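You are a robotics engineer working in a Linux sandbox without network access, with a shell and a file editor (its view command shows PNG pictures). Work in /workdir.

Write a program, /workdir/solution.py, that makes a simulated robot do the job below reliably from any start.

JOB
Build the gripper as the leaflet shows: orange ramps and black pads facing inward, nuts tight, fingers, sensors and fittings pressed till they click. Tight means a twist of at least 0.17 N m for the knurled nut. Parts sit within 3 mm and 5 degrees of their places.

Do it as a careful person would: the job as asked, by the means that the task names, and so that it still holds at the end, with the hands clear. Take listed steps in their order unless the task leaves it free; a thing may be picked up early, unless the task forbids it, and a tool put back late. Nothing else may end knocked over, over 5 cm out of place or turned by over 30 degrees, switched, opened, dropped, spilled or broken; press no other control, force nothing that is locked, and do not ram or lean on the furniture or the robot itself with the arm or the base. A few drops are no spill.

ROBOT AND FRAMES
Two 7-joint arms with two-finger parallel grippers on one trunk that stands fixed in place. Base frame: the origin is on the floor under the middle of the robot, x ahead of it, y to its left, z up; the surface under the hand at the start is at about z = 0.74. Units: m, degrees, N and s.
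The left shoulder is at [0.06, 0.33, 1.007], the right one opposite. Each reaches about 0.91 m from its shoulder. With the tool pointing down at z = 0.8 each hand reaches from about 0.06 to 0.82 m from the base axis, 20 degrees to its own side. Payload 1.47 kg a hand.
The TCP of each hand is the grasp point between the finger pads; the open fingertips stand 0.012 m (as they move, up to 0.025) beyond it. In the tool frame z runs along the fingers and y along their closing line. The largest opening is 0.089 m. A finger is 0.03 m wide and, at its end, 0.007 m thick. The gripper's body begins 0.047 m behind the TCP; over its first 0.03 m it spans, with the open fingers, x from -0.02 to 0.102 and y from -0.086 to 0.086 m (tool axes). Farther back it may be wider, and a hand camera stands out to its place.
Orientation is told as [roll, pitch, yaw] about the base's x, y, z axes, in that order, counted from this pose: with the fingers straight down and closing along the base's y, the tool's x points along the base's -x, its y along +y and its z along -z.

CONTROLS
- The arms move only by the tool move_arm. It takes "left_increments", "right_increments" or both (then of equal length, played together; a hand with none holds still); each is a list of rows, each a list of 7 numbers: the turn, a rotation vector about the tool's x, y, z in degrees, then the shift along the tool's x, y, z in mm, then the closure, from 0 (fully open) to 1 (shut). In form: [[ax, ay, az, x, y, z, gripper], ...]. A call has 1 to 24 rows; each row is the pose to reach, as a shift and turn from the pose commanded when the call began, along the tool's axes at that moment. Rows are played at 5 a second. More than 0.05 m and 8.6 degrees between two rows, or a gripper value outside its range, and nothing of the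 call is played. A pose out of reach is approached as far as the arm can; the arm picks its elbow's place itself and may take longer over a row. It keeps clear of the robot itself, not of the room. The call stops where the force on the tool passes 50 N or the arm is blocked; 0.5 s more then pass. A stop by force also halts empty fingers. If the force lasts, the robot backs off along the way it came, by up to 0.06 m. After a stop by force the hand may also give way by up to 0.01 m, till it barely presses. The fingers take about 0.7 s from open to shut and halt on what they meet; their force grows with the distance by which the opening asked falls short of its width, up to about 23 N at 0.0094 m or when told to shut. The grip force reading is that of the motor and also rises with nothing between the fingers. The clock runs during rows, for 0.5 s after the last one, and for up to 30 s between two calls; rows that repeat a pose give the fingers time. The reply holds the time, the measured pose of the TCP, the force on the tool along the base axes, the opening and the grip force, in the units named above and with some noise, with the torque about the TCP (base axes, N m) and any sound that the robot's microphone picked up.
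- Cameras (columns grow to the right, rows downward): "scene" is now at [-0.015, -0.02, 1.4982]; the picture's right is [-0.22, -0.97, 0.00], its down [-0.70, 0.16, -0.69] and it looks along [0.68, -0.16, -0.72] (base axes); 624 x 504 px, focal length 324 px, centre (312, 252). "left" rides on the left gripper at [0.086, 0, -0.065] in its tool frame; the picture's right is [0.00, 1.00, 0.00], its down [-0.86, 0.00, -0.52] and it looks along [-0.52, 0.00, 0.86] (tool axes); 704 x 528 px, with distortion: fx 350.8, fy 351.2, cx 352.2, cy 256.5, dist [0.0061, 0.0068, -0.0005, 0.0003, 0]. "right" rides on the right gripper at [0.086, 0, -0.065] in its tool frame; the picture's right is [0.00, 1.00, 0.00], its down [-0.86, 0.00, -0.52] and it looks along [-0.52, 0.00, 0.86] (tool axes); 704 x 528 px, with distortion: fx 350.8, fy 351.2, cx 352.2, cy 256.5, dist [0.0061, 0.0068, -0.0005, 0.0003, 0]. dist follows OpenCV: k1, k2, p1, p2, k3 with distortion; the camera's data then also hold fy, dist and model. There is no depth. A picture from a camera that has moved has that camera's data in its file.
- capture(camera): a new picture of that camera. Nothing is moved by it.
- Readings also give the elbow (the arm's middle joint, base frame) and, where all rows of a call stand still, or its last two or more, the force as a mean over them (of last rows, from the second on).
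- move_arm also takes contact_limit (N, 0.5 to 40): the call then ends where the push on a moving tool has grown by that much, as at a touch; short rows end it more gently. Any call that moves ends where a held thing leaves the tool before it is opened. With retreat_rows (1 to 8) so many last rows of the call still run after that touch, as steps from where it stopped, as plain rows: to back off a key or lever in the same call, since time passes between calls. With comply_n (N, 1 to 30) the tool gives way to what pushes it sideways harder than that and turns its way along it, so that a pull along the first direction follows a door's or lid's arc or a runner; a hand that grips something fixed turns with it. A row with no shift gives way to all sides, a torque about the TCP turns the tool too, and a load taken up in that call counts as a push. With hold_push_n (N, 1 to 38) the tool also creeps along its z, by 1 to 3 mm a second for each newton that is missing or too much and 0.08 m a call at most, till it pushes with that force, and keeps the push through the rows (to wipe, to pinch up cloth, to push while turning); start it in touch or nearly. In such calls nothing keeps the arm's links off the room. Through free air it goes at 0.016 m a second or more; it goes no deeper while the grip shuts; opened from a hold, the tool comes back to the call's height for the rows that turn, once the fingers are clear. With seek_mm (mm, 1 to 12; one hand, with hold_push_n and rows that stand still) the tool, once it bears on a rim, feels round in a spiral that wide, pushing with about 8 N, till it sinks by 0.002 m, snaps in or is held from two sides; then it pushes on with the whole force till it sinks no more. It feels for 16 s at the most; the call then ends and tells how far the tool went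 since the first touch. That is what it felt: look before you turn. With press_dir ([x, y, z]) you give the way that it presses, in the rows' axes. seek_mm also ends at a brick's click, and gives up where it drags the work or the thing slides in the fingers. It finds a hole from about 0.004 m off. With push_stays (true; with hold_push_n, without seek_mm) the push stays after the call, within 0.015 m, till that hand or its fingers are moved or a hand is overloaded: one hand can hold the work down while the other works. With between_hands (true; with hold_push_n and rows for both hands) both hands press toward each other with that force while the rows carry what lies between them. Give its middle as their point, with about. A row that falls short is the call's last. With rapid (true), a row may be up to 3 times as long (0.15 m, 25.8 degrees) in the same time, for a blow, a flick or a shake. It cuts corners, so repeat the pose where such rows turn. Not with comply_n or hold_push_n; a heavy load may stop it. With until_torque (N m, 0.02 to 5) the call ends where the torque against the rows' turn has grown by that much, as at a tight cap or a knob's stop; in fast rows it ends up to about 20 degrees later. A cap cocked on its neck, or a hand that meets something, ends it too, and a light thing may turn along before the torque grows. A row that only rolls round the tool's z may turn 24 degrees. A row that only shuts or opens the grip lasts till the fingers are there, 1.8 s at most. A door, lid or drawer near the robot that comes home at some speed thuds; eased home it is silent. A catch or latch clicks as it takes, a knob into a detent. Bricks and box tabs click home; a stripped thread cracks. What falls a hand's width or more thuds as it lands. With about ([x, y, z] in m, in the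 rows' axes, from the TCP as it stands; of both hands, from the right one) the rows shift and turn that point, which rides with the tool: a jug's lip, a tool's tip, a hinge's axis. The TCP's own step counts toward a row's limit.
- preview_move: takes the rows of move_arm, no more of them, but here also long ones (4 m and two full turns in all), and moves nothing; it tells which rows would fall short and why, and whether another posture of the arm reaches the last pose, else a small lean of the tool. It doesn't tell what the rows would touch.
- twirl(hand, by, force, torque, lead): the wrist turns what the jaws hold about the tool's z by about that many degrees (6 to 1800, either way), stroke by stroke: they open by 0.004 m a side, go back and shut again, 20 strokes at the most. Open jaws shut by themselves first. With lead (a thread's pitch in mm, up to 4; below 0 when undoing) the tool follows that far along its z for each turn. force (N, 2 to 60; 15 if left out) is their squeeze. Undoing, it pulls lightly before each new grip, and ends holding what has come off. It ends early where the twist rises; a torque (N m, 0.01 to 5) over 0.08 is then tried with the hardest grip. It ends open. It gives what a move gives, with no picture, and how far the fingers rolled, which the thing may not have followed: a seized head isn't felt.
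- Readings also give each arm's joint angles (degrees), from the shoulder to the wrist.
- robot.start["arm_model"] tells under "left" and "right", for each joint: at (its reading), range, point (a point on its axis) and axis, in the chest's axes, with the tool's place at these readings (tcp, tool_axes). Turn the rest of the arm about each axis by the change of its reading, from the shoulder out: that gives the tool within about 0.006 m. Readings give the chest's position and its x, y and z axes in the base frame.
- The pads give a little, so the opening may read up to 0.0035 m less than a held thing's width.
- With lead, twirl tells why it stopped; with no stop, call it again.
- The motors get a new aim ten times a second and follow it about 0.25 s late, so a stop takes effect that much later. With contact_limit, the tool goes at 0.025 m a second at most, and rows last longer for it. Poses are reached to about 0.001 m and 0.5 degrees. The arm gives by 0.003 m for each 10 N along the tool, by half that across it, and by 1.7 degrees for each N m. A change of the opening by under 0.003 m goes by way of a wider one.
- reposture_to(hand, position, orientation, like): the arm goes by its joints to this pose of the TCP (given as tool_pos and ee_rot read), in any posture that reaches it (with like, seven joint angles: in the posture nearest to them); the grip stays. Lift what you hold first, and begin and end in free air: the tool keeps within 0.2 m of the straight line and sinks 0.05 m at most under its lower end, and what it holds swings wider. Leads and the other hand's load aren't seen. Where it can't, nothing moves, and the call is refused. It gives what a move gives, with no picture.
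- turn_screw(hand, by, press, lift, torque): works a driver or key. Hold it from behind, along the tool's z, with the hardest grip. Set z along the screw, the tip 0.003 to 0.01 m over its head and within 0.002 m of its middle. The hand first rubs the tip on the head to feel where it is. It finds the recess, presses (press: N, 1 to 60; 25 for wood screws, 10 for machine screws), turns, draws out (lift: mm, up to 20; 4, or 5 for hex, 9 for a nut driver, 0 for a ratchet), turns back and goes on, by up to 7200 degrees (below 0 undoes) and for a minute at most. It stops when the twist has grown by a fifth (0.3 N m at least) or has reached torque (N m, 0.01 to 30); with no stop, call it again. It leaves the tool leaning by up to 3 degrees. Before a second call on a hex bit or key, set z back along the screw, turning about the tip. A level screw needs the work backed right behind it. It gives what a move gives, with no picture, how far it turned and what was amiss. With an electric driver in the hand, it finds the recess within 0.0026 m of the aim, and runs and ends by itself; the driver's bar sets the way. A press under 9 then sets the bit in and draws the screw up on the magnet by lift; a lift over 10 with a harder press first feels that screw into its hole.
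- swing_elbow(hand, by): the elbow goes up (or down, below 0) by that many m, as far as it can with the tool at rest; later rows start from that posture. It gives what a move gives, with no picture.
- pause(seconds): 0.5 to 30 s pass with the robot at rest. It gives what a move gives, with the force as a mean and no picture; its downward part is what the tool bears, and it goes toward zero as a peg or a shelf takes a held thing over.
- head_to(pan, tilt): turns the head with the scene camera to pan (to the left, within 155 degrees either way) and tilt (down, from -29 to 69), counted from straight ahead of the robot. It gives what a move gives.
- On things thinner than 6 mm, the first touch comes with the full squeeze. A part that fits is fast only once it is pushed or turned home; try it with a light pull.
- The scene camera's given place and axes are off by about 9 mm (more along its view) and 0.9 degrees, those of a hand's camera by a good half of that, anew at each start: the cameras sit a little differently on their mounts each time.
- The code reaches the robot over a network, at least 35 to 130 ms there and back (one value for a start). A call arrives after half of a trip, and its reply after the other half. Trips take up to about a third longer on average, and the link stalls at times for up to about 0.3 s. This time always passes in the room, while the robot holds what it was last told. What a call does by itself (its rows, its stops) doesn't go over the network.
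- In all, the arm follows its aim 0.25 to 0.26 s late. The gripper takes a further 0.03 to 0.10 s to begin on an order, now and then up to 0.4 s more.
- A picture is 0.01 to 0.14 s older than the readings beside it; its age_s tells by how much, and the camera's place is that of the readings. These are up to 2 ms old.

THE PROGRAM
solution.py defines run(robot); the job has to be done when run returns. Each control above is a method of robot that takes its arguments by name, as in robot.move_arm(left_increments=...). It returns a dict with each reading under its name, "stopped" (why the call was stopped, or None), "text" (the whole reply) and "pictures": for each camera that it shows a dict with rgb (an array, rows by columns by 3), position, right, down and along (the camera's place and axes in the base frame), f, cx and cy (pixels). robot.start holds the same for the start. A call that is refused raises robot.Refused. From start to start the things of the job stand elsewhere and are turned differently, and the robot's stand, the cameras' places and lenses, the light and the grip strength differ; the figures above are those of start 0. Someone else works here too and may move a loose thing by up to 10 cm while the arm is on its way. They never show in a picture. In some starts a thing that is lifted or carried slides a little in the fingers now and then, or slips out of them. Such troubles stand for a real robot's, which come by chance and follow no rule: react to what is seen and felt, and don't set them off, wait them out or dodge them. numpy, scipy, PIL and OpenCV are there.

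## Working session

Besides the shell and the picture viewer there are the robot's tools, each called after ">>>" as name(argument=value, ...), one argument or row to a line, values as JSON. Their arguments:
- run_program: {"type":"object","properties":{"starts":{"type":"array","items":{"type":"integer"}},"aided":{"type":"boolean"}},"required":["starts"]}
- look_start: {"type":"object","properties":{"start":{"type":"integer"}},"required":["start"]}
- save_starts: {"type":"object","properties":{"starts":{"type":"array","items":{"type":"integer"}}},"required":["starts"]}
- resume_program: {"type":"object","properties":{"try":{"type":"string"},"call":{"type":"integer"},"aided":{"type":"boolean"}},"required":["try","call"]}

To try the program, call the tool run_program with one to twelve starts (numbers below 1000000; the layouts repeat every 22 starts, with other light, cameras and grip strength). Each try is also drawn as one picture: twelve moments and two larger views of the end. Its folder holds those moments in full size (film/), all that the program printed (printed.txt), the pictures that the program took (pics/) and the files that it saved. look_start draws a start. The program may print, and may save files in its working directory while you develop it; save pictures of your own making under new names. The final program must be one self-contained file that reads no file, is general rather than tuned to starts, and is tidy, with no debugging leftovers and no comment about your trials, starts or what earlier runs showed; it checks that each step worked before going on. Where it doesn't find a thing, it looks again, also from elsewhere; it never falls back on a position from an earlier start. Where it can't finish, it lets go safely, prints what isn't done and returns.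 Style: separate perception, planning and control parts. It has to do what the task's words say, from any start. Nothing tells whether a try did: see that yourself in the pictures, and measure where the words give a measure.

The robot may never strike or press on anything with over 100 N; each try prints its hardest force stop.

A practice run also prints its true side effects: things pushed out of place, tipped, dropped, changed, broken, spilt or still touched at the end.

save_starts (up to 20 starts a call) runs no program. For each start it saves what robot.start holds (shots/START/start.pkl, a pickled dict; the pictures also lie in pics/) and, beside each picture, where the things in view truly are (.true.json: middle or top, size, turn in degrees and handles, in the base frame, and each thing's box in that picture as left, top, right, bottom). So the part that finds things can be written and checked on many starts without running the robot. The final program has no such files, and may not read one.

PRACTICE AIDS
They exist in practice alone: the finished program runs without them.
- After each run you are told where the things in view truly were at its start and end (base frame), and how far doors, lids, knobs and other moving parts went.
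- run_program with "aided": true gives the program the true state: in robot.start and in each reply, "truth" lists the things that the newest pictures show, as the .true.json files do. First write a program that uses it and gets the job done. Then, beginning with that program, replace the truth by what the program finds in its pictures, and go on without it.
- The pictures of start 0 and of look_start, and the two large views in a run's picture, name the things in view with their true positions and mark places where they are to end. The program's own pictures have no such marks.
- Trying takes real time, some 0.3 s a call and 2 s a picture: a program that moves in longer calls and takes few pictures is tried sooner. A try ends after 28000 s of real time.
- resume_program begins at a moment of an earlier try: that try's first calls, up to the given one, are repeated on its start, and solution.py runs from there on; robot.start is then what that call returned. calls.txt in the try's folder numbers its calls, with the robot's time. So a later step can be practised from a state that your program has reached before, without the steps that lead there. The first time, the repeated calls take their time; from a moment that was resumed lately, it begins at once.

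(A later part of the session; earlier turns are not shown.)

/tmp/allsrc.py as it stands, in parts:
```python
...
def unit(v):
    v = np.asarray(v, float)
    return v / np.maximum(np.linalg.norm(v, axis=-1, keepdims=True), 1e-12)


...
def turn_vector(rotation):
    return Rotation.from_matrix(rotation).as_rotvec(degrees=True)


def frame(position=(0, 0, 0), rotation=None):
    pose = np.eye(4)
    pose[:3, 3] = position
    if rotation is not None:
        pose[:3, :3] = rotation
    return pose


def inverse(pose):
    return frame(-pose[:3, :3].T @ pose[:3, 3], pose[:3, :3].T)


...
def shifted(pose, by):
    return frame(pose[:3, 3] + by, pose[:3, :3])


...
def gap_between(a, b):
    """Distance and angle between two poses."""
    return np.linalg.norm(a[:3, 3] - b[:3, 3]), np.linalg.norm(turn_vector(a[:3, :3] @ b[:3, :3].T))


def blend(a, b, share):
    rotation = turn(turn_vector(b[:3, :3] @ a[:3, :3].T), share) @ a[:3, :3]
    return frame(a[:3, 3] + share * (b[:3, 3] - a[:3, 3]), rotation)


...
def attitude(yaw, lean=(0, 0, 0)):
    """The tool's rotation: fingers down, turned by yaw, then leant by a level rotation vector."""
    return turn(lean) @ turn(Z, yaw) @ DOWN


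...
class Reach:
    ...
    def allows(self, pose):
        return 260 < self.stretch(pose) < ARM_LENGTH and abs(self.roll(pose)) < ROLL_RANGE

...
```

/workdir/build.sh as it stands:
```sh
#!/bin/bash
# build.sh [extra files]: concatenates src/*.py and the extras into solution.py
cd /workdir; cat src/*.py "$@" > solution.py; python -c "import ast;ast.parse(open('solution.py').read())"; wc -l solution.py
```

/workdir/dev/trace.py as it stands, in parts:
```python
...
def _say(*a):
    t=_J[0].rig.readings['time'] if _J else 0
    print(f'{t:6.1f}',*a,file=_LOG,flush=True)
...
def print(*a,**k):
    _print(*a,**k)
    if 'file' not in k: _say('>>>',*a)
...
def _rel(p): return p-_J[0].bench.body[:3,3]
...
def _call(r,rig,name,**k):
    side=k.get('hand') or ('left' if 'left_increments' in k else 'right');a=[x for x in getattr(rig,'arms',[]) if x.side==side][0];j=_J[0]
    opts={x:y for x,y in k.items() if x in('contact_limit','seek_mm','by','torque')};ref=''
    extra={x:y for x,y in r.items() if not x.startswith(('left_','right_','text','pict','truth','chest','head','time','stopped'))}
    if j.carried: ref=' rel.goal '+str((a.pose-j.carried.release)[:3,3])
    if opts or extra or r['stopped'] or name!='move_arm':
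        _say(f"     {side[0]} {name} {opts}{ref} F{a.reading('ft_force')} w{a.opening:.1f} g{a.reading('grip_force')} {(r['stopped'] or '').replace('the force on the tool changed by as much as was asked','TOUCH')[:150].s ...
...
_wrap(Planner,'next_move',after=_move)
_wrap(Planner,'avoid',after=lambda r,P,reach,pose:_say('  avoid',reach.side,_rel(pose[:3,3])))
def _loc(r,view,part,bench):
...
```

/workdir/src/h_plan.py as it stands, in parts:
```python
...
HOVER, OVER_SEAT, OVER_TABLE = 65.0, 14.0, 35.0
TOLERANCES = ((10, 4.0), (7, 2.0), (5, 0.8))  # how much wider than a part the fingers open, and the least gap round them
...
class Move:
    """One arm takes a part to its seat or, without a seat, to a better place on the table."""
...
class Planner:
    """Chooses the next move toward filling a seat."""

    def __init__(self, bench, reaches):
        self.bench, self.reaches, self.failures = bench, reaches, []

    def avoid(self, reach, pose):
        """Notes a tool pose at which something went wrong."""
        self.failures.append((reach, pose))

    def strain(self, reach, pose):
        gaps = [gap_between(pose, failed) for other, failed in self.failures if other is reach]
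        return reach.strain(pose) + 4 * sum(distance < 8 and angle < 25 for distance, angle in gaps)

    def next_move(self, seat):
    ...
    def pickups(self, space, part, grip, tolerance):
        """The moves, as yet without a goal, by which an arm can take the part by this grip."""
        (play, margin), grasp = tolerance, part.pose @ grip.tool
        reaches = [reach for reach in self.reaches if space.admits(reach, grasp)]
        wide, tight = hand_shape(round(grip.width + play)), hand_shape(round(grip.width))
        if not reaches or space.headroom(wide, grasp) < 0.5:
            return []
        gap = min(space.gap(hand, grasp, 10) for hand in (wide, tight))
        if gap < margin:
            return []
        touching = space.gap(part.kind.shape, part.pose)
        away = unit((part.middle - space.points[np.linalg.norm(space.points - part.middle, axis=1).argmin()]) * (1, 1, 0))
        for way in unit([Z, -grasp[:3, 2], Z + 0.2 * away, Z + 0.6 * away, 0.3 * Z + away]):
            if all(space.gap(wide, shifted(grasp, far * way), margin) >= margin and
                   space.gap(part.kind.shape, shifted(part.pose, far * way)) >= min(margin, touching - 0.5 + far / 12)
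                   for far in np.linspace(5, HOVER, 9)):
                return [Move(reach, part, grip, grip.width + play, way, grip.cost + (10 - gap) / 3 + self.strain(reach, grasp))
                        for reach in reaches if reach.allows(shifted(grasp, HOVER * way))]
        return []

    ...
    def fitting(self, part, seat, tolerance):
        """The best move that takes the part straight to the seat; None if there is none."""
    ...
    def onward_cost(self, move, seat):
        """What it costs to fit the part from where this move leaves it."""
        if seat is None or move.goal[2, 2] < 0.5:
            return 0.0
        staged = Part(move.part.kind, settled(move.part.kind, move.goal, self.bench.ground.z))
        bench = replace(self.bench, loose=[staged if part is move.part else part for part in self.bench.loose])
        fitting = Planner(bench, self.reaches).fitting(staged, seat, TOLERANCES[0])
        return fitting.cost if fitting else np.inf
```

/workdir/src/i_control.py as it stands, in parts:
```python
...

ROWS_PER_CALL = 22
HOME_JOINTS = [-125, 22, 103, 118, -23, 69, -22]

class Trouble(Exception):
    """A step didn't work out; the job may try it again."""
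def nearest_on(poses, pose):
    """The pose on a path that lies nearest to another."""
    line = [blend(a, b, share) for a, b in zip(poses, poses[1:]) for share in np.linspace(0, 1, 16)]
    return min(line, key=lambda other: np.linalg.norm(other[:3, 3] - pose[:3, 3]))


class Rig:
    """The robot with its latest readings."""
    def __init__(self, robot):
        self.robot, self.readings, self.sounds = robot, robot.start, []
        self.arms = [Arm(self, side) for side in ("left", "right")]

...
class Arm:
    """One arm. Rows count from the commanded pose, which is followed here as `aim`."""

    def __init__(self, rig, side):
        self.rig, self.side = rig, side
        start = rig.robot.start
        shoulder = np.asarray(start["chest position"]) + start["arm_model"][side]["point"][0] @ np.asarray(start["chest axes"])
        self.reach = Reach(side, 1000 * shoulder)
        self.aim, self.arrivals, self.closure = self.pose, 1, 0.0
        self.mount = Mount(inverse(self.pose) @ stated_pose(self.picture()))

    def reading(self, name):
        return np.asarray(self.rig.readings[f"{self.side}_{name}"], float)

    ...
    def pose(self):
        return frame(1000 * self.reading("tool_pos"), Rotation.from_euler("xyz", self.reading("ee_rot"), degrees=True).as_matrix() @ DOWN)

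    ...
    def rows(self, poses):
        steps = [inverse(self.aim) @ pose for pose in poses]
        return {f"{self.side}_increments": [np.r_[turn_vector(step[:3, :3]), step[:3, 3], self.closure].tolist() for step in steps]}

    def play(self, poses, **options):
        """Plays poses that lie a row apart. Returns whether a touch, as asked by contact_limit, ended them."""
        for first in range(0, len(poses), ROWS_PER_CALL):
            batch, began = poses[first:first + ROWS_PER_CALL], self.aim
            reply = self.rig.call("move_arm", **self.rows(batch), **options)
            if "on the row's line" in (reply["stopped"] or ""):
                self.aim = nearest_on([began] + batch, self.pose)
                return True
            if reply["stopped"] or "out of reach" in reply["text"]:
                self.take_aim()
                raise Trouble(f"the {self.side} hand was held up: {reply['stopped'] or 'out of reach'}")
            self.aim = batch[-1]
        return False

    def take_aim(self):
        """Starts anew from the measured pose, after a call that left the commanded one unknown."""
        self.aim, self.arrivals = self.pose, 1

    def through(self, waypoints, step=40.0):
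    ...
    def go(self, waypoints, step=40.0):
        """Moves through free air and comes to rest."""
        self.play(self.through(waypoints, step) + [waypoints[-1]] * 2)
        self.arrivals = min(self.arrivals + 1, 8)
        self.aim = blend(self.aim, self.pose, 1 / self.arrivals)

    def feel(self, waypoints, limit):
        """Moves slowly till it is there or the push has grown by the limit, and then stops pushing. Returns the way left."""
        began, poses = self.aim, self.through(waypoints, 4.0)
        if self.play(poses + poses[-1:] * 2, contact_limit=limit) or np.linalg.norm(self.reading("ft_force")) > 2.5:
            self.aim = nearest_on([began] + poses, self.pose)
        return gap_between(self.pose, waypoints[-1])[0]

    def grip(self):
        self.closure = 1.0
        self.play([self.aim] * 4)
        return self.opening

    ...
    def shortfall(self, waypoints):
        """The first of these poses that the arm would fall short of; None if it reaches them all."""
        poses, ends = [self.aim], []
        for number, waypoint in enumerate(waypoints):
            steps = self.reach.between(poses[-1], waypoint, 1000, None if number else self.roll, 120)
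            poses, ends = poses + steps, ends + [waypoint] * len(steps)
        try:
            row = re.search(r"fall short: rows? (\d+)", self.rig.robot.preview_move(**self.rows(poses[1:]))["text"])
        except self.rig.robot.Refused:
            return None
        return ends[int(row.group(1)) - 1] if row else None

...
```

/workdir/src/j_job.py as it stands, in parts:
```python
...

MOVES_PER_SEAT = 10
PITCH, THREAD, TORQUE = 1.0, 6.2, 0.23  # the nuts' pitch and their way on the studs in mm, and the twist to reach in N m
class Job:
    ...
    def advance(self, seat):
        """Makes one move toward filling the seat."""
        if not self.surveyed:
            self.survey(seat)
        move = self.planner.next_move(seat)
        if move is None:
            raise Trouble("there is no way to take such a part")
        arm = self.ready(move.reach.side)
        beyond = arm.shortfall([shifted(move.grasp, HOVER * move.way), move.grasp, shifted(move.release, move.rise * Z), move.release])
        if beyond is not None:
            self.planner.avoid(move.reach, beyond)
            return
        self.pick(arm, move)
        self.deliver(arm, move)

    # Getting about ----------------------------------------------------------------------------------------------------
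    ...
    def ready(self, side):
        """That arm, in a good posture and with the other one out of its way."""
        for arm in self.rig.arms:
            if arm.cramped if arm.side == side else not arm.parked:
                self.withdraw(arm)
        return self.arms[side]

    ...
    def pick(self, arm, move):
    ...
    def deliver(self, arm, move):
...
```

```bash
cd /workdir && python - <<'EOF'
import re
p='src/i_control.py';s=open(p).read()
s=s.replace('''        self.aim, self.arrivals, self.closure = self.pose, 1, 0.0
''','''        self.closure = 0.0
        self.take_aim()
''')
s=s.replace('''    """One arm. Rows count from the commanded pose, which is followed here as `aim`."""''','''    """One arm. Rows count from the commanded pose, which is followed here as `aim`, with a variance of `doubt`."""''')
s=s.replace('''        steps = [inverse(self.aim) @ pose for pose in poses]
        return {f"{self.side}_increments": [np.r_[turn_vector(step[:3, :3]), step[:3, 3], self.closure].tolist() for step in steps]}
''','''        rows, last = [], np.zeros(3)
        for step in (inverse(self.aim) @ pose for pose in poses):
            short = turn_vector(step[:3, :3])
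            last = min(short, short - 360 * unit(short), key=lambda way: np.linalg.norm(way - last))
            rows.append(np.r_[last, step[:3, 3], self.closure].tolist())
        return {f"{self.side}_increments": rows}
''')
s=s.replace('''                self.aim = nearest_on([began] + batch, self.pose)
                return True
''','''                self.aim = nearest_on([began] + batch, self.pose)
                self.doubt = self.doubt + (2 * unit(batch[-1][:3, 3] - began[:3, 3])) ** 2
                return True
''')
s=s.replace('''        self.aim, self.arrivals = self.pose, 1
''','''        self.aim, self.doubt = self.pose, np.full(3, 1.0)
''')
s=s.replace('''        self.arrivals = min(self.arrivals + 1, 8)
        self.aim = blend(self.aim, self.pose, 1 / self.arrivals)
''','''        miss = self.pose[:3, 3] - self.aim[:3, 3]
        doubt = self.doubt + 0.005 + np.where(np.abs(miss) > 2.2, miss ** 2, 0)
        share = doubt / (doubt + ARRIVAL_SCATTER ** 2)
        self.aim, self.doubt = frame(self.aim[:3, 3] + share * miss, blend(self.aim, self.pose, share[:2].mean())[:3, :3]), (1 - share) * doubt
''')
s=s.replace('''        if self.play(poses + poses[-1:] * 2, contact_limit=limit) or np.linalg.norm(self.reading("ft_force")) > 2.5:
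            self.aim = nearest_on([began] + poses, self.pose)
''','''        if not self.play(poses + poses[-1:] * 2, contact_limit=limit):
            reached = nearest_on([began] + poses, self.pose)
            if gap_between(reached, self.aim)[0] > 2:
                self.play([reached] * 3)
''')
s=s.replace('''ROWS_PER_CALL = 22
''','''ROWS_PER_CALL, ARRIVAL_SCATTER = 22, 0.55
''')
open(p,'w').write(s)

p='src/h_plan.py';s=open(p).read()
s=s.replace('''    def avoid(self, reach, pose):
        """Notes a tool pose at which something went wrong."""
        self.failures.append((reach, pose))

    def strain(self, reach, pose):
        gaps = [gap_between(pose, failed) for other, failed in self.failures if other is reach]
        return reach.strain(pose) + 4 * sum(distance < 8 and angle < 25 for distance, angle in gaps)
''','''    def avoid(self, reach, pose, cost=4.0):
        """Notes a tool pose at which something went wrong."""
        self.failures.append((reach, pose, cost))

    def strain(self, reach, pose):
        gaps = [(*gap_between(pose, failed), cost) for other, failed, cost in self.failures if other is reach]
        return reach.strain(pose) + sum(cost for distance, angle, cost in gaps if distance < 8 and angle < 25)
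''')
s=s.replace('''                return [Move(reach, part, grip, grip.width + play, way, grip.cost + (10 - gap) / 3 + self.strain(reach, grasp))
                        for reach in reaches if reach.allows(shifted(grasp, HOVER * way))]
''','''                moves = [Move(reach, part, grip, grip.width + play, way, grip.cost + (10 - gap) / 3 + self.strain(reach, grasp))
                         for reach in reaches if reach.allows(shifted(grasp, HOVER * way))]
                return [move for move in moves if np.isfinite(move.cost)]
''')
s=s.replace('''        fitting = Planner(bench, self.reaches).fitting(staged, seat, TOLERANCES[0])''','''        fitting = Planner(bench, self.reaches, self.failures).fitting(staged, seat, TOLERANCES[0])''')
s=s.replace('''    def __init__(self, bench, reaches):
        self.bench, self.reaches, self.failures = bench, reaches, []
''','''    def __init__(self, bench, reaches, failures=()):
        self.bench, self.reaches, self.failures = bench, reaches, list(failures)
''')
open(p,'w').write(s)

p='src/j_job.py';s=open(p).read()
s=s.replace('''        move = self.planner.next_move(seat)
        if move is None:
            raise Trouble("there is no way to take such a part")
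        arm = self.ready(move.reach.side)
        beyond = arm.shortfall([shifted(move.grasp, HOVER * move.way), move.grasp, shifted(move.release, move.rise * Z), move.release])
        if beyond is not None:
            self.planner.avoid(move.reach, beyond)
            return
        self.pick(arm, move)
        self.deliver(arm, move)
''','''        for _ in range(PLANS_PER_MOVE):
            move = self.planner.next_move(seat)
            if move is None:
                break
            arm = self.ready(move.reach.side)
            stations = [shifted(move.grasp, HOVER * move.way), move.grasp, shifted(move.release, move.rise * Z), move.release]
            beyond = arm.shortfall(stations)
            if beyond is None:
                self.pick(arm, move)
                self.deliver(arm, move)
                return
            self.planner.avoid(move.reach, move.grasp if beyond < 2 else move.release, np.inf)
        raise Trouble("there is no way to take such a part")
''')
s=s.replace("MOVES_PER_SEAT = 10","MOVES_PER_SEAT, PLANS_PER_MOVE = 10, 12")
open(p,'w').write(s)
p='src/i_control.py';s=open(p).read()
s=s.replace('''"""The first of these poses that the arm would fall short of; None if it reaches them all."""''','''"""The number of the first of these poses that the arm would fall short of; None if it reaches them all."""''')
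s=s.replace("ends + [waypoint] * len(steps)","ends + [number] * len(steps)")
open(p,'w').write(s)

p='dev/trace.py';s=open(p).read()
s=s.replace("'head','time','stopped'))","'head','time','stopped','left joints','right joints'))")
s=s.replace("after=lambda r,P,reach,pose:_say('  avoid',reach.side,_rel(pose[:3,3]))","after=lambda r,P,reach,pose,*c:_say('  avoid',reach.side,_rel(pose[:3,3]),c)")
s=s.replace("    if j.carried: ref=","    if name=='move_arm' and 'contact_limit' in k and not j.carried: ref=' rel.aim '+str((a.pose-a.aim)[:3,3])\n    if j.carried: ref=")
s=s.replace("    if opts or extra or","    if (opts and (r['stopped'] or (j.carried and opts.get('contact_limit')!=10))) or extra or")
open(p,'w').write(s)
EOF
cat > /tmp/p.py <<'EOF'

def run(robot):
    rig=Rig(robot);arm=rig.arms[1]
    B=np.array([630.05,60.04,739.68])
    g=frame(B+(-105.38,-166.12,42.38),attitude(-25))
    print(arm.shortfall([shifted(g,65*Z),g]))
    print(arm.shortfall([shifted(g,65*Z),g,shifted(g,400*X)]))
EOF
./build.sh /tmp/p.py
```

```text
1928 solution.py
```

>>> resume_program(
  try="020_start12",
  call=165,
  aided=true,
)

```text
start 12: the program ran to its end; ended at 310 s after 4 calls; force stops 0; side effects: none; picture: runs/026_start12/film.png
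truly, at the start (base frame, m): brass piston middle [0.633, -0.063, 0.752], turned 0.0 degrees; guide bar middle [0.478, 0.044, 0.757], turned -88.0 degrees; sliding jaw middle [0.522, -0.105, 0.758], turned -24.0 degrees; spacer bush middle [0.708, 0.272, 0.748], turned -139.0 degrees; sliding jaw middle [0.485, 0.185, 0.758], turned 55.0 degrees; spacer bush middle [0.67, 0.181, 0.748], turned 109.0 degrees; gripper finger middle [0.621, 0.199, 0.766], turned 10.0 degrees; knurled nut middle [0.431, 0.201, 0.748], turned -172.0 degrees; jaw sensor middle [0.555, 0.086, 0.754], turned -111.0 degrees; blue air fitting middle [0.772, 0.119, 0.753], turned 107.0 degrees; gripper finger middle [0.724, 0.181, 0.766], turned -90.0 degrees; knurled nut middle [0.715, 0.068, 0.748], turned 128.0 degrees; jaw sensor middle [0.734, -0.046, 0.754], turned 90.0 degrees; red air fitting middle [0.576, -0.065, 0.753], turned 119.0 degrees
truly, at the end (base frame, m): brass piston middle [0.63, 0.06, 0.804], turned 30.0 degrees; guide bar middle [0.478, 0.044, 0.757], turned -88.0 degrees; sliding jaw middle [0.522, -0.105, 0.758], turned -24.0 degrees; spacer bush middle [0.708, 0.272, 0.748], turned -139.0 degrees; sliding jaw middle [0.63, 0.088, 0.81], turned 90.0 degrees; spacer bush middle [0.67, 0.181, 0.748], turned 109.0 degrees; gripper finger middle [0.621, 0.199, 0.766], turned 10.0 degrees; knurled nut middle [0.431, 0.201, 0.748], turned -172.0 degrees; jaw sensor middle [0.555, 0.086, 0.754], turned -111.0 degrees; blue air fitting middle [0.772, 0.119, 0.753], turned 107.0 degrees; gripper finger middle [0.724, 0.181, 0.766], turned -90.0 degrees; knurled nut middle [0.715, 0.068, 0.748], turned 128.0 degrees; jaw sensor middle [0.734, -0.046, 0.754], turned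 90.0 degrees; red air fitting middle [0.576, -0.065, 0.753], turned 119.0 degrees; blue relay middle [0.62, -0.31, 0.76], turned -90.0 degrees; blue relay middle [0.695, -0.31, 0.76], turned -90.0 degrees
None
2
```

```bash
cd /workdir && ./build.sh dev/trace.py
```

```text
1985 solution.py
```

>>> run_program(
  starts=[0,1,2,3,4,5,6,8],
  aided=true,
)

```text
start 0: the program ran to its end; ended at 1506 s after 620 calls; force stops 0; side effects: none; picture: runs/027_start0/film.png
truly, at the start (base frame, m): brass piston middle [0.548, 0.049, 0.752], turned -148.0 degrees; guide bar middle [0.453, -0.074, 0.751], turned -90.0 degrees; sliding jaw middle [0.486, 0.115, 0.758], turned -133.0 degrees; spacer bush middle [0.603, 0.025, 0.748], turned 13.0 degrees; sliding jaw middle [0.601, -0.232, 0.758], turned 130.0 degrees; spacer bush middle [0.704, -0.382, 0.748], turned -87.0 degrees; gripper finger middle [0.775, 0.018, 0.766], turned 63.0 degrees; knurled nut middle [0.552, -0.084, 0.748], turned 143.0 degrees; jaw sensor middle [0.593, -0.17, 0.754], turned -107.0 degrees; blue air fitting middle [0.625, 0.137, 0.753], turned -151.0 degrees; gripper finger middle [0.523, -0.166, 0.766], turned 53.0 degrees; knurled nut middle [0.741, -0.23, 0.748], turned -28.0 degrees; jaw sensor middle [0.782, -0.08, 0.754], turned -82.0 degrees; red air fitting middle [0.752, -0.156, 0.753], turned -125.0 degrees; yellow fuse plug middle [0.55, -0.46, 0.753], turned -90.0 degrees; blue relay middle [0.62, -0.46, 0.76], turned -90.0 degrees
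truly, at the end (base frame, m): guide bar middle [0.63, -0.09, 0.811], turned -90.0 degrees; spacer bush middle [0.63, -0.014, 0.8], turned -35.0 degrees; gripper finger middle [0.63, -0.122, 0.841], turned -90.0 degrees; knurled nut middle [0.63, -0.166, 0.822], turned 161.0 degrees; jaw sensor middle [0.59, -0.146, 0.798], turned 90.0 degrees; blue air fitting middle [0.59, -0.071, 0.797], turned -100.0 degrees; gripper finger middle [0.63, -0.059, 0.841], turned 90.0 degrees; knurled nut middle [0.63, -0.014, 0.822], turned -42.0 degrees; jaw sensor middle [0.59, -0.034, 0.798], turned -90.0 degrees; red air fitting middle [0.59, -0.109, 0.797], turned -139.0 degrees; brown fuse plug middle [0.485, -0.52, 0.753], turned -90.0 degrees; red fuse plug middle [0.55, -0.52, 0.753], turned -90.0 degrees; yellow fuse plug middle [0.55, -0.46, 0.753], turned -90.0 degrees; retaining bar middle [0.485, -0.71, 0.761], turned -90.0 degrees; orange relay middle [0.62, -0.52, 0.76], turned -90.0 degrees; blue relay middle [0.62, -0.46, 0.76], turned -90.0 degrees
left jaw: the part isn't where it was
left jaw: the part isn't where it was
left bush: the fingers met something on their way to the part
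left sensor: the fingers met something on their way to the part
right finger: the place on the table isn't free
The gripper is built.
real 1322 cpu 93

start 1: the program ran to its end; ended at 1016 s after 492 calls; force stops 0; side effects: none; picture: runs/027_start1/film.png
truly, at the start (base frame, m): brass piston middle [0.616, 0.082, 0.752], turned 30.0 degrees; guide bar middle [0.523, -0.011, 0.757], turned -90.0 degrees; sliding jaw middle [0.754, 0.125, 0.758], turned -105.0 degrees; spacer bush middle [0.554, 0.182, 0.748], turned -11.0 degrees; sliding jaw middle [0.562, -0.157, 0.758], turned -142.0 degrees; spacer bush middle [0.71, 0.139, 0.748], turned -170.0 degrees; gripper finger middle [0.818, -0.01, 0.766], turned 168.0 degrees; knurled nut middle [0.65, 0.242, 0.748], turned -133.0 degrees; jaw sensor middle [0.505, 0.103, 0.754], turned -64.0 degrees; blue air fitting middle [0.504, 0.146, 0.753], turned -148.0 degrees; gripper finger middle [0.674, -0.139, 0.766], turned -87.0 degrees; knurled nut middle [0.832, -0.186, 0.748], turned -30.0 degrees; jaw sensor middle [0.587, -0.012, 0.754], turned -36.0 degrees; red air fitting middle [0.584, 0.032, 0.753], turned -178.0 degrees; yellow fuse plug middle [0.6, -0.36, 0.753], turned -90.0 degrees; brown fuse plug middle [0.535, -0.42, 0.753], turned -90.0 degrees
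truly, at the end (base frame, m): brass piston middle [0.621, 0.083, 0.752], turned 17.0 degrees; guide bar middle [0.523, -0.011, 0.757], turned -90.0 degrees; sliding jaw middle [0.754, 0.125, 0.758], turned -105.0 degrees; sliding jaw middle [0.562, -0.157, 0.758], turned -142.0 degrees; gripper finger middle [0.818, -0.01, 0.766], turned 168.0 degrees; knurled nut middle [0.65, 0.242, 0.748], turned -133.0 degrees; jaw sensor middle [0.505, 0.103, 0.754], turned -64.0 degrees; gripper finger middle [0.674, -0.139, 0.766], turned -87.0 degrees; knurled nut middle [0.832, -0.186, 0.748], turned -30.0 degrees; jaw sensor middle [0.587, -0.012, 0.754], turned -36.0 degrees; red air fitting middle [0.584, 0.032, 0.753], turned -178.0 degrees; retaining bar middle [0.535, -0.61, 0.761], turned -90.0 degrees; brown fuse plug middle [0.535, -0.42, 0.753], turned -90.0 degrees; red fuse plug middle [0.6, -0.42, 0.753], turned -90.0 degrees; yellow fuse plug middle [0.6, -0.36, 0.753], turned -90.0 degrees; orange relay middle [0.67, -0.42, 0.76], turned -90.0 degrees
piston: the part isn't where it was
piston: the part isn't where it was
piston: the part isn't where it was
piston: the part isn't where it was
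piston: the part isn't where it was
piston: the part isn't where it was
piston: the part isn't where it was
piston: the part isn't where it was
piston: the part isn't where it was
piston: the part isn't where it was
Not done: piston, left jaw, right jaw, left bush, right bush, guide bar, left nut, right nut, blue fitting, red fitting, left sensor, right sensor, left finger, right finger
real 902 cpu 160

start 2: the program ran to its end; ended at 929 s after 483 calls; force stops 0; side effects: none; picture: runs/027_start2/film.png
truly, at the start (base frame, m): brass piston middle [0.696, -0.133, 0.752], turned -156.0 degrees; guide bar middle [0.487, -0.064, 0.757], turned -99.0 degrees; sliding jaw middle [0.697, -0.045, 0.758], turned -163.0 degrees; spacer bush middle [0.614, 0.029, 0.748], turned 122.0 degrees; sliding jaw middle [0.681, -0.386, 0.758], turned 28.0 degrees; spacer bush middle [0.774, 0.031, 0.748], turned -25.0 degrees; gripper finger middle [0.819, 0.135, 0.766], turned 48.0 degrees; knurled nut middle [0.476, 0.123, 0.748], turned -34.0 degrees; jaw sensor middle [0.651, -0.281, 0.754], turned 136.0 degrees; blue air fitting middle [0.59, 0.111, 0.753], turned 8.0 degrees; gripper finger middle [0.544, -0.286, 0.766], turned 40.0 degrees; knurled nut middle [0.451, -0.275, 0.748], turned -80.0 degrees; jaw sensor middle [0.555, -0.185, 0.754], turned 73.0 degrees; red air fitting middle [0.682, 0.08, 0.753], turned -84.0 degrees
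truly, at the end (base frame, m): brass piston middle [0.63, -0.09, 0.804], turned -111.0 degrees; guide bar middle [0.487, -0.064, 0.757], turned -99.0 degrees; sliding jaw middle [0.697, -0.045, 0.758], turned -163.0 degrees; spacer bush middle [0.614, 0.029, 0.748], turned 122.0 degrees; sliding jaw middle [0.681, -0.386, 0.758], turned 28.0 degrees; spacer bush middle [0.774, 0.031, 0.748], turned -25.0 degrees; gripper finger middle [0.819, 0.135, 0.766], turned 48.0 degrees; knurled nut middle [0.476, 0.123, 0.748], turned -34.0 degrees; jaw sensor middle [0.651, -0.281, 0.754], turned 136.0 degrees; blue air fitting middle [0.59, 0.111, 0.753], turned 8.0 degrees; gripper finger middle [0.544, -0.286, 0.766], turned 40.0 degrees; knurled nut middle [0.451, -0.275, 0.748], turned -80.0 degrees; jaw sensor middle [0.555, -0.185, 0.754], turned 73.0 degrees; red air fitting middle [0.682, 0.08, 0.753], turned -84.0 degrees; brown fuse plug middle [0.485, -0.52, 0.753], turned -90.0 degrees; red fuse plug middle [0.55, -0.52, 0.753], turned -90.0 degrees
left jaw: the part isn't where it was
left jaw: the part isn't where it was
left jaw: the part isn't where it was
left jaw: the part isn't where it was
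left jaw: the part isn't where it was
left jaw: the part isn't where it was
left jaw: the part isn't where it was
left jaw: the part isn't where it was
left jaw: the part isn't where it was
left jaw: the part isn't where it was
Not done: left jaw, right jaw, left bush, right bush, guide bar, left nut, right nut, blue fitting, red fitting, left sensor, right sensor, left finger, right finger
real 755 cpu 94

start 3: the program ran to its end; ended at 1985 s after 901 calls; force stops 0; side effects: none; picture: runs/027_start3/film.png
truly, at the start (base frame, m): brass piston middle [0.464, 0.105, 0.752], turned -66.0 degrees; guide bar middle [0.526, 0.003, 0.743], turned -88.0 degrees; sliding jaw middle [0.51, 0.167, 0.758], turned -103.0 degrees; spacer bush middle [0.699, -0.178, 0.748], turned 8.0 degrees; sliding jaw middle [0.67, -0.102, 0.758], turned -127.0 degrees; spacer bush middle [0.731, -0.014, 0.748], turned 63.0 degrees; gripper finger middle [0.706, 0.084, 0.766], turned -48.0 degrees; knurled nut middle [0.611, -0.093, 0.748], turned 171.0 degrees; jaw sensor middle [0.595, 0.146, 0.754], turned 132.0 degrees; blue air fitting middle [0.459, 0.226, 0.753], turned -165.0 degrees; gripper finger middle [0.588, -0.217, 0.766], turned -1.0 degrees; knurled nut middle [0.723, -0.069, 0.748], turned 64.0 degrees; jaw sensor middle [0.729, 0.028, 0.754], turned 122.0 degrees; red air fitting middle [0.591, -0.179, 0.753], turned 53.0 degrees; yellow fuse plug middle [0.55, -0.36, 0.753], turned -90.0 degrees; brown fuse plug middle [0.485, -0.42, 0.753], turned -90.0 degrees
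truly, at the end (base frame, m): brass piston middle [0.63, 0.01, 0.804], turned -80.0 degrees; guide bar middle [0.63, 0.009, 0.811], turned 90.0 degrees; sliding jaw middle [0.63, 0.039, 0.81], turned 90.0 degrees; spacer bush middle [0.63, 0.086, 0.8], turned 59.0 degrees; sliding jaw middle [0.63, -0.019, 0.81], turned -90.0 degrees; gripper finger middle [0.706, 0.084, 0.766], turned -48.0 degrees; knurled nut middle [0.61, -0.086, 0.748], turned 167.0 degrees; jaw sensor middle [0.595, 0.146, 0.754], turned 132.0 degrees; blue air fitting middle [0.459, 0.226, 0.753], turned -165.0 degrees; gripper finger middle [0.588, -0.217, 0.766], turned -1.0 degrees; knurled nut middle [0.63, 0.086, 0.822], turned 142.0 degrees; jaw sensor middle [0.729, 0.028, 0.754], turned 122.0 degrees; red air fitting middle [0.591, -0.179, 0.753], turned 53.0 degrees; retaining bar middle [0.485, -0.61, 0.761], turned -90.0 degrees; brown fuse plug middle [0.485, -0.42, 0.753], turned -90.0 degrees; red fuse plug middle [0.55, -0.42, 0.753], turned -90.0 degrees
right jaw: the fingers met something on their way to the part
right jaw: the part isn't where it was
right jaw: the part isn't where it was
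left bush: the fingers met something on their way to the part
left nut: the fingers met something on their way to the part
right nut: the part isn't where it was
right nut: the part isn't where it was
right nut: the fingers met something on their way to the part
right nut: the part isn't where it was
right nut: the part isn't where it was
right nut: the part isn't where it was
right nut: the fingers met something on their way to the part
right nut: the part isn't where it was
right nut: the fingers met something on their way to the part
right nut: the part isn't where it was
Not done: right nut, blue fitting, red fitting, left sensor, right sensor, left finger, right finger
real 1727 cpu 178

start 4: the program ran to its end; ended at 1509 s after 633 calls; force stops 0; side effects: none; picture: runs/027_start4/film.png
truly, at the start (base frame, m): brass piston middle [0.572, 0.096, 0.752], turned -179.0 degrees; guide bar middle [0.484, -0.081, 0.757], turned -92.0 degrees; sliding jaw middle [0.566, -0.152, 0.758], turned -114.0 degrees; spacer bush middle [0.678, 0.098, 0.748], turned 149.0 degrees; sliding jaw middle [0.762, -0.052, 0.758], turned -43.0 degrees; spacer bush middle [0.571, -0.288, 0.748], turned 154.0 degrees; gripper finger middle [0.558, 0.192, 0.766], turned 90.0 degrees; knurled nut middle [0.757, 0.152, 0.748], turned 48.0 degrees; jaw sensor middle [0.71, 0.004, 0.754], turned 114.0 degrees; blue air fitting middle [0.648, -0.164, 0.753], turned 88.0 degrees; gripper finger middle [0.773, -0.26, 0.766], turned 122.0 degrees; knurled nut middle [0.496, -0.282, 0.748], turned 37.0 degrees; jaw sensor middle [0.532, -0.055, 0.754], turned 25.0 degrees; red air fitting middle [0.589, -0.197, 0.753], turned 125.0 degrees
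truly, at the end (base frame, m): guide bar middle [0.629, -0.041, 0.811], turned -90.0 degrees; spacer bush middle [0.63, 0.036, 0.8], turned 122.0 degrees; gripper finger middle [0.63, -0.01, 0.841], turned 90.0 degrees; knurled nut middle [0.63, -0.116, 0.822], turned -88.0 degrees; jaw sensor middle [0.59, -0.096, 0.798], turned 89.0 degrees; blue air fitting middle [0.59, -0.021, 0.797], turned 170.0 degrees; gripper finger middle [0.63, -0.07, 0.841], turned -90.0 degrees; knurled nut middle [0.63, 0.036, 0.822], turned 42.0 degrees; jaw sensor middle [0.59, 0.016, 0.798], turned 90.0 degrees; red air fitting middle [0.59, -0.059, 0.797], turned 95.0 degrees; retaining bar middle [0.485, -0.66, 0.761], turned -90.0 degrees; brown fuse plug middle [0.485, -0.47, 0.753], turned -90.0 degrees; red fuse plug middle [0.55, -0.47, 0.753], turned -90.0 degrees; yellow fuse plug middle [0.55, -0.41, 0.753], turned -90.0 degrees; orange relay middle [0.62, -0.47, 0.76], turned -90.0 degrees; blue relay middle [0.62, -0.41, 0.76], turned -90.0 degrees
piston: the fingers met something on their way to the part
right jaw: the part isn't where it was
right sensor: the fingers met something on their way to the part
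right finger: the part isn't where it was
right finger: the part isn't where it was
The gripper is built.
real 1328 cpu 76

start 5: the program ran to its end; ended at 1210 s after 483 calls; force stops 0; side effects: none; picture: runs/027_start5/film.png
truly, at the start (base frame, m): brass piston middle [0.496, 0.109, 0.752], turned 5.0 degrees; guide bar middle [0.488, -0.063, 0.757], turned -82.0 degrees; sliding jaw middle [0.756, 0.031, 0.758], turned 105.0 degrees; spacer bush middle [0.667, 0.142, 0.748], turned 2.0 degrees; sliding jaw middle [0.754, -0.292, 0.758], turned 78.0 degrees; spacer bush middle [0.723, -0.183, 0.748], turned 22.0 degrees; gripper finger middle [0.666, 0.082, 0.766], turned -112.0 degrees; knurled nut middle [0.496, 0.062, 0.748], turned -121.0 degrees; jaw sensor middle [0.719, -0.115, 0.754], turned 132.0 degrees; blue air fitting middle [0.71, -0.052, 0.753], turned 148.0 degrees; gripper finger middle [0.412, -0.042, 0.766], turned 174.0 degrees; knurled nut middle [0.59, -0.309, 0.748], turned -44.0 degrees; jaw sensor middle [0.588, -0.251, 0.754], turned 161.0 degrees; red air fitting middle [0.662, -0.206, 0.753], turned 89.0 degrees; yellow fuse plug middle [0.55, -0.41, 0.753], turned -90.0 degrees; brown fuse plug middle [0.485, -0.47, 0.753], turned -90.0 degrees
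truly, at the end (base frame, m): guide bar middle [0.63, -0.04, 0.811], turned -90.0 degrees; gripper finger middle [0.63, -0.01, 0.841], turned 90.0 degrees; knurled nut middle [0.63, 0.036, 0.822], turned -135.0 degrees; jaw sensor middle [0.59, -0.096, 0.798], turned 90.0 degrees; blue air fitting middle [0.59, -0.021, 0.797], turned 133.0 degrees; gripper finger middle [0.63, -0.071, 0.841], turned -90.0 degrees; knurled nut middle [0.63, -0.116, 0.822], turned -41.0 degrees; red air fitting middle [0.59, -0.059, 0.797], turned 60.0 degrees; retaining bar middle [0.485, -0.66, 0.761], turned -90.0 degrees; brown fuse plug middle [0.485, -0.47, 0.753], turned -90.0 degrees; red fuse plug middle [0.55, -0.47, 0.753], turned -90.0 degrees; yellow fuse plug middle [0.55, -0.41, 0.753], turned -90.0 degrees; orange relay middle [0.62, -0.47, 0.76], turned -90.0 degrees; blue relay middle [0.62, -0.41, 0.76], turned -90.0 degrees; orange relay middle [0.695, -0.47, 0.76], turned -90.0 degrees; battery cover middle [0.685, 0.65, 0.749], turned -90.0 degrees
left bush: the part isn't where it was
left finger: the fingers met something on their way to the part
right finger: the fingers met something on their way to the part
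The gripper is built.
real 1045 cpu 45

start 6: the program ran to its end; ended at 1718 s after 725 calls; force stops 0; side effects: none; picture: runs/027_start6/film.png
truly, at the start (base frame, m): brass piston middle [0.69, 0.201, 0.752], turned -153.0 degrees; guide bar middle [0.48, 0.01, 0.757], turned -90.0 degrees; sliding jaw middle [0.535, 0.136, 0.758], turned 131.0 degrees; spacer bush middle [0.649, -0.165, 0.748], turned 107.0 degrees; sliding jaw middle [0.553, -0.247, 0.758], turned 39.0 degrees; spacer bush middle [0.715, -0.038, 0.748], turned 179.0 degrees; gripper finger middle [0.529, 0.045, 0.766], turned 107.0 degrees; knurled nut middle [0.596, 0.116, 0.748], turned 31.0 degrees; jaw sensor middle [0.717, 0.121, 0.754], turned 20.0 degrees; blue air fitting middle [0.67, -0.113, 0.753], turned -167.0 degrees; gripper finger middle [0.589, -0.098, 0.766], turned 108.0 degrees; knurled nut middle [0.778, -0.291, 0.748], turned -64.0 degrees; jaw sensor middle [0.637, 0.187, 0.754], turned -103.0 degrees; red air fitting middle [0.684, -0.171, 0.753], turned 86.0 degrees; yellow fuse plug middle [0.55, -0.36, 0.753], turned -90.0 degrees; blue relay middle [0.62, -0.36, 0.76], turned -90.0 degrees
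truly, at the end (base frame, m): brass piston middle [0.63, 0.01, 0.804], turned -165.0 degrees; guide bar middle [0.631, 0.01, 0.811], turned -90.0 degrees; sliding jaw middle [0.63, 0.039, 0.81], turned 90.0 degrees; sliding jaw middle [0.63, -0.02, 0.81], turned -90.0 degrees; spacer bush middle [0.63, 0.086, 0.8], turned -98.0 degrees; gripper finger middle [0.529, 0.045, 0.766], turned 107.0 degrees; knurled nut middle [0.63, 0.086, 0.822], turned -164.0 degrees; jaw sensor middle [0.717, 0.121, 0.754], turned 20.0 degrees; blue air fitting middle [0.67, -0.113, 0.753], turned -167.0 degrees; gripper finger middle [0.589, -0.098, 0.766], turned 108.0 degrees; knurled nut middle [0.63, -0.066, 0.822], turned -37.0 degrees; jaw sensor middle [0.637, 0.187, 0.754], turned -103.0 degrees; red air fitting middle [0.684, -0.171, 0.753], turned 86.0 degrees; retaining bar middle [0.485, -0.61, 0.761], turned -90.0 degrees; brown fuse plug middle [0.485, -0.42, 0.753], turned -90.0 degrees; red fuse plug middle [0.55, -0.42, 0.753], turned -90.0 degrees
right jaw: the part isn't where it was
blue fitting: the part isn't where it was
blue fitting: the part isn't where it was
blue fitting: the part isn't where it was
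blue fitting: the part isn't where it was
blue fitting: the part isn't where it was
blue fitting: the part isn't where it was
blue fitting: the part isn't where it was
blue fitting: the part isn't where it was
blue fitting: the part isn't where it was
blue fitting: the part isn't where it was
Not done: blue fitting, red fitting, left sensor, right sensor, left finger, right finger
real 1475 cpu 89

start 8: the program ran to its end; ended at 1600 s after 690 calls; force stops 0; side effects: none; picture: runs/027_start8/film.png
truly, at the start (base frame, m): brass piston middle [0.471, 0.032, 0.752], turned -71.0 degrees; guide bar middle [0.489, -0.099, 0.757], turned -91.0 degrees; sliding jaw middle [0.571, 0.035, 0.758], turned -5.0 degrees; spacer bush middle [0.72, -0.032, 0.748], turned -101.0 degrees; sliding jaw middle [0.483, -0.246, 0.758], turned -13.0 degrees; spacer bush middle [0.596, -0.279, 0.748], turned 65.0 degrees; gripper finger middle [0.542, 0.079, 0.766], turned -160.0 degrees; knurled nut middle [0.724, 0.104, 0.748], turned 174.0 degrees; jaw sensor middle [0.73, -0.18, 0.754], turned -67.0 degrees; blue air fitting middle [0.627, 0.044, 0.753], turned 0.0 degrees; gripper finger middle [0.692, -0.078, 0.766], turned -100.0 degrees; knurled nut middle [0.683, -0.21, 0.748], turned -106.0 degrees; jaw sensor middle [0.698, 0.028, 0.754], turned 137.0 degrees; red air fitting middle [0.659, -0.269, 0.753], turned 163.0 degrees; yellow fuse plug middle [0.55, -0.46, 0.753], turned -90.0 degrees; blue relay middle [0.62, -0.46, 0.76], turned -90.0 degrees
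truly, at the end (base frame, m): guide bar middle [0.629, -0.09, 0.811], turned -90.0 degrees; spacer bush middle [0.63, -0.014, 0.8], turned 109.0 degrees; gripper finger middle [0.63, -0.059, 0.841], turned 90.0 degrees; knurled nut middle [0.63, -0.166, 0.822], turned 137.0 degrees; jaw sensor middle [0.59, -0.034, 0.798], turned -90.0 degrees; blue air fitting middle [0.59, -0.071, 0.797], turned -75.0 degrees; gripper finger middle [0.692, -0.078, 0.766], turned -100.0 degrees; knurled nut middle [0.63, -0.014, 0.822], turned -79.0 degrees; jaw sensor middle [0.59, -0.146, 0.798], turned 90.0 degrees; red air fitting middle [0.59, -0.109, 0.797], turned 133.0 degrees; brown fuse plug middle [0.485, -0.52, 0.753], turned -90.0 degrees; red fuse plug middle [0.55, -0.52, 0.753], turned -90.0 degrees; yellow fuse plug middle [0.55, -0.46, 0.753], turned -90.0 degrees; retaining bar middle [0.485, -0.71, 0.761], turned -90.0 degrees; orange relay middle [0.62, -0.52, 0.76], turned -90.0 degrees; blue relay middle [0.62, -0.46, 0.76], turned -90.0 degrees
right finger: there is no way to take such a part
right finger: there is no way to take such a part
right finger: there is no way to take such a part
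right finger: there is no way to take such a part
right finger: there is no way to take such a part
right finger: reposture_to was refused: it found no way there; nothing moved
right finger: there is no way to take such a part
right finger: there is no way to take such a part
right finger: there is no way to take such a part
right finger: there is no way to take such a part
Not done: right finger
real 1371 cpu 92
```

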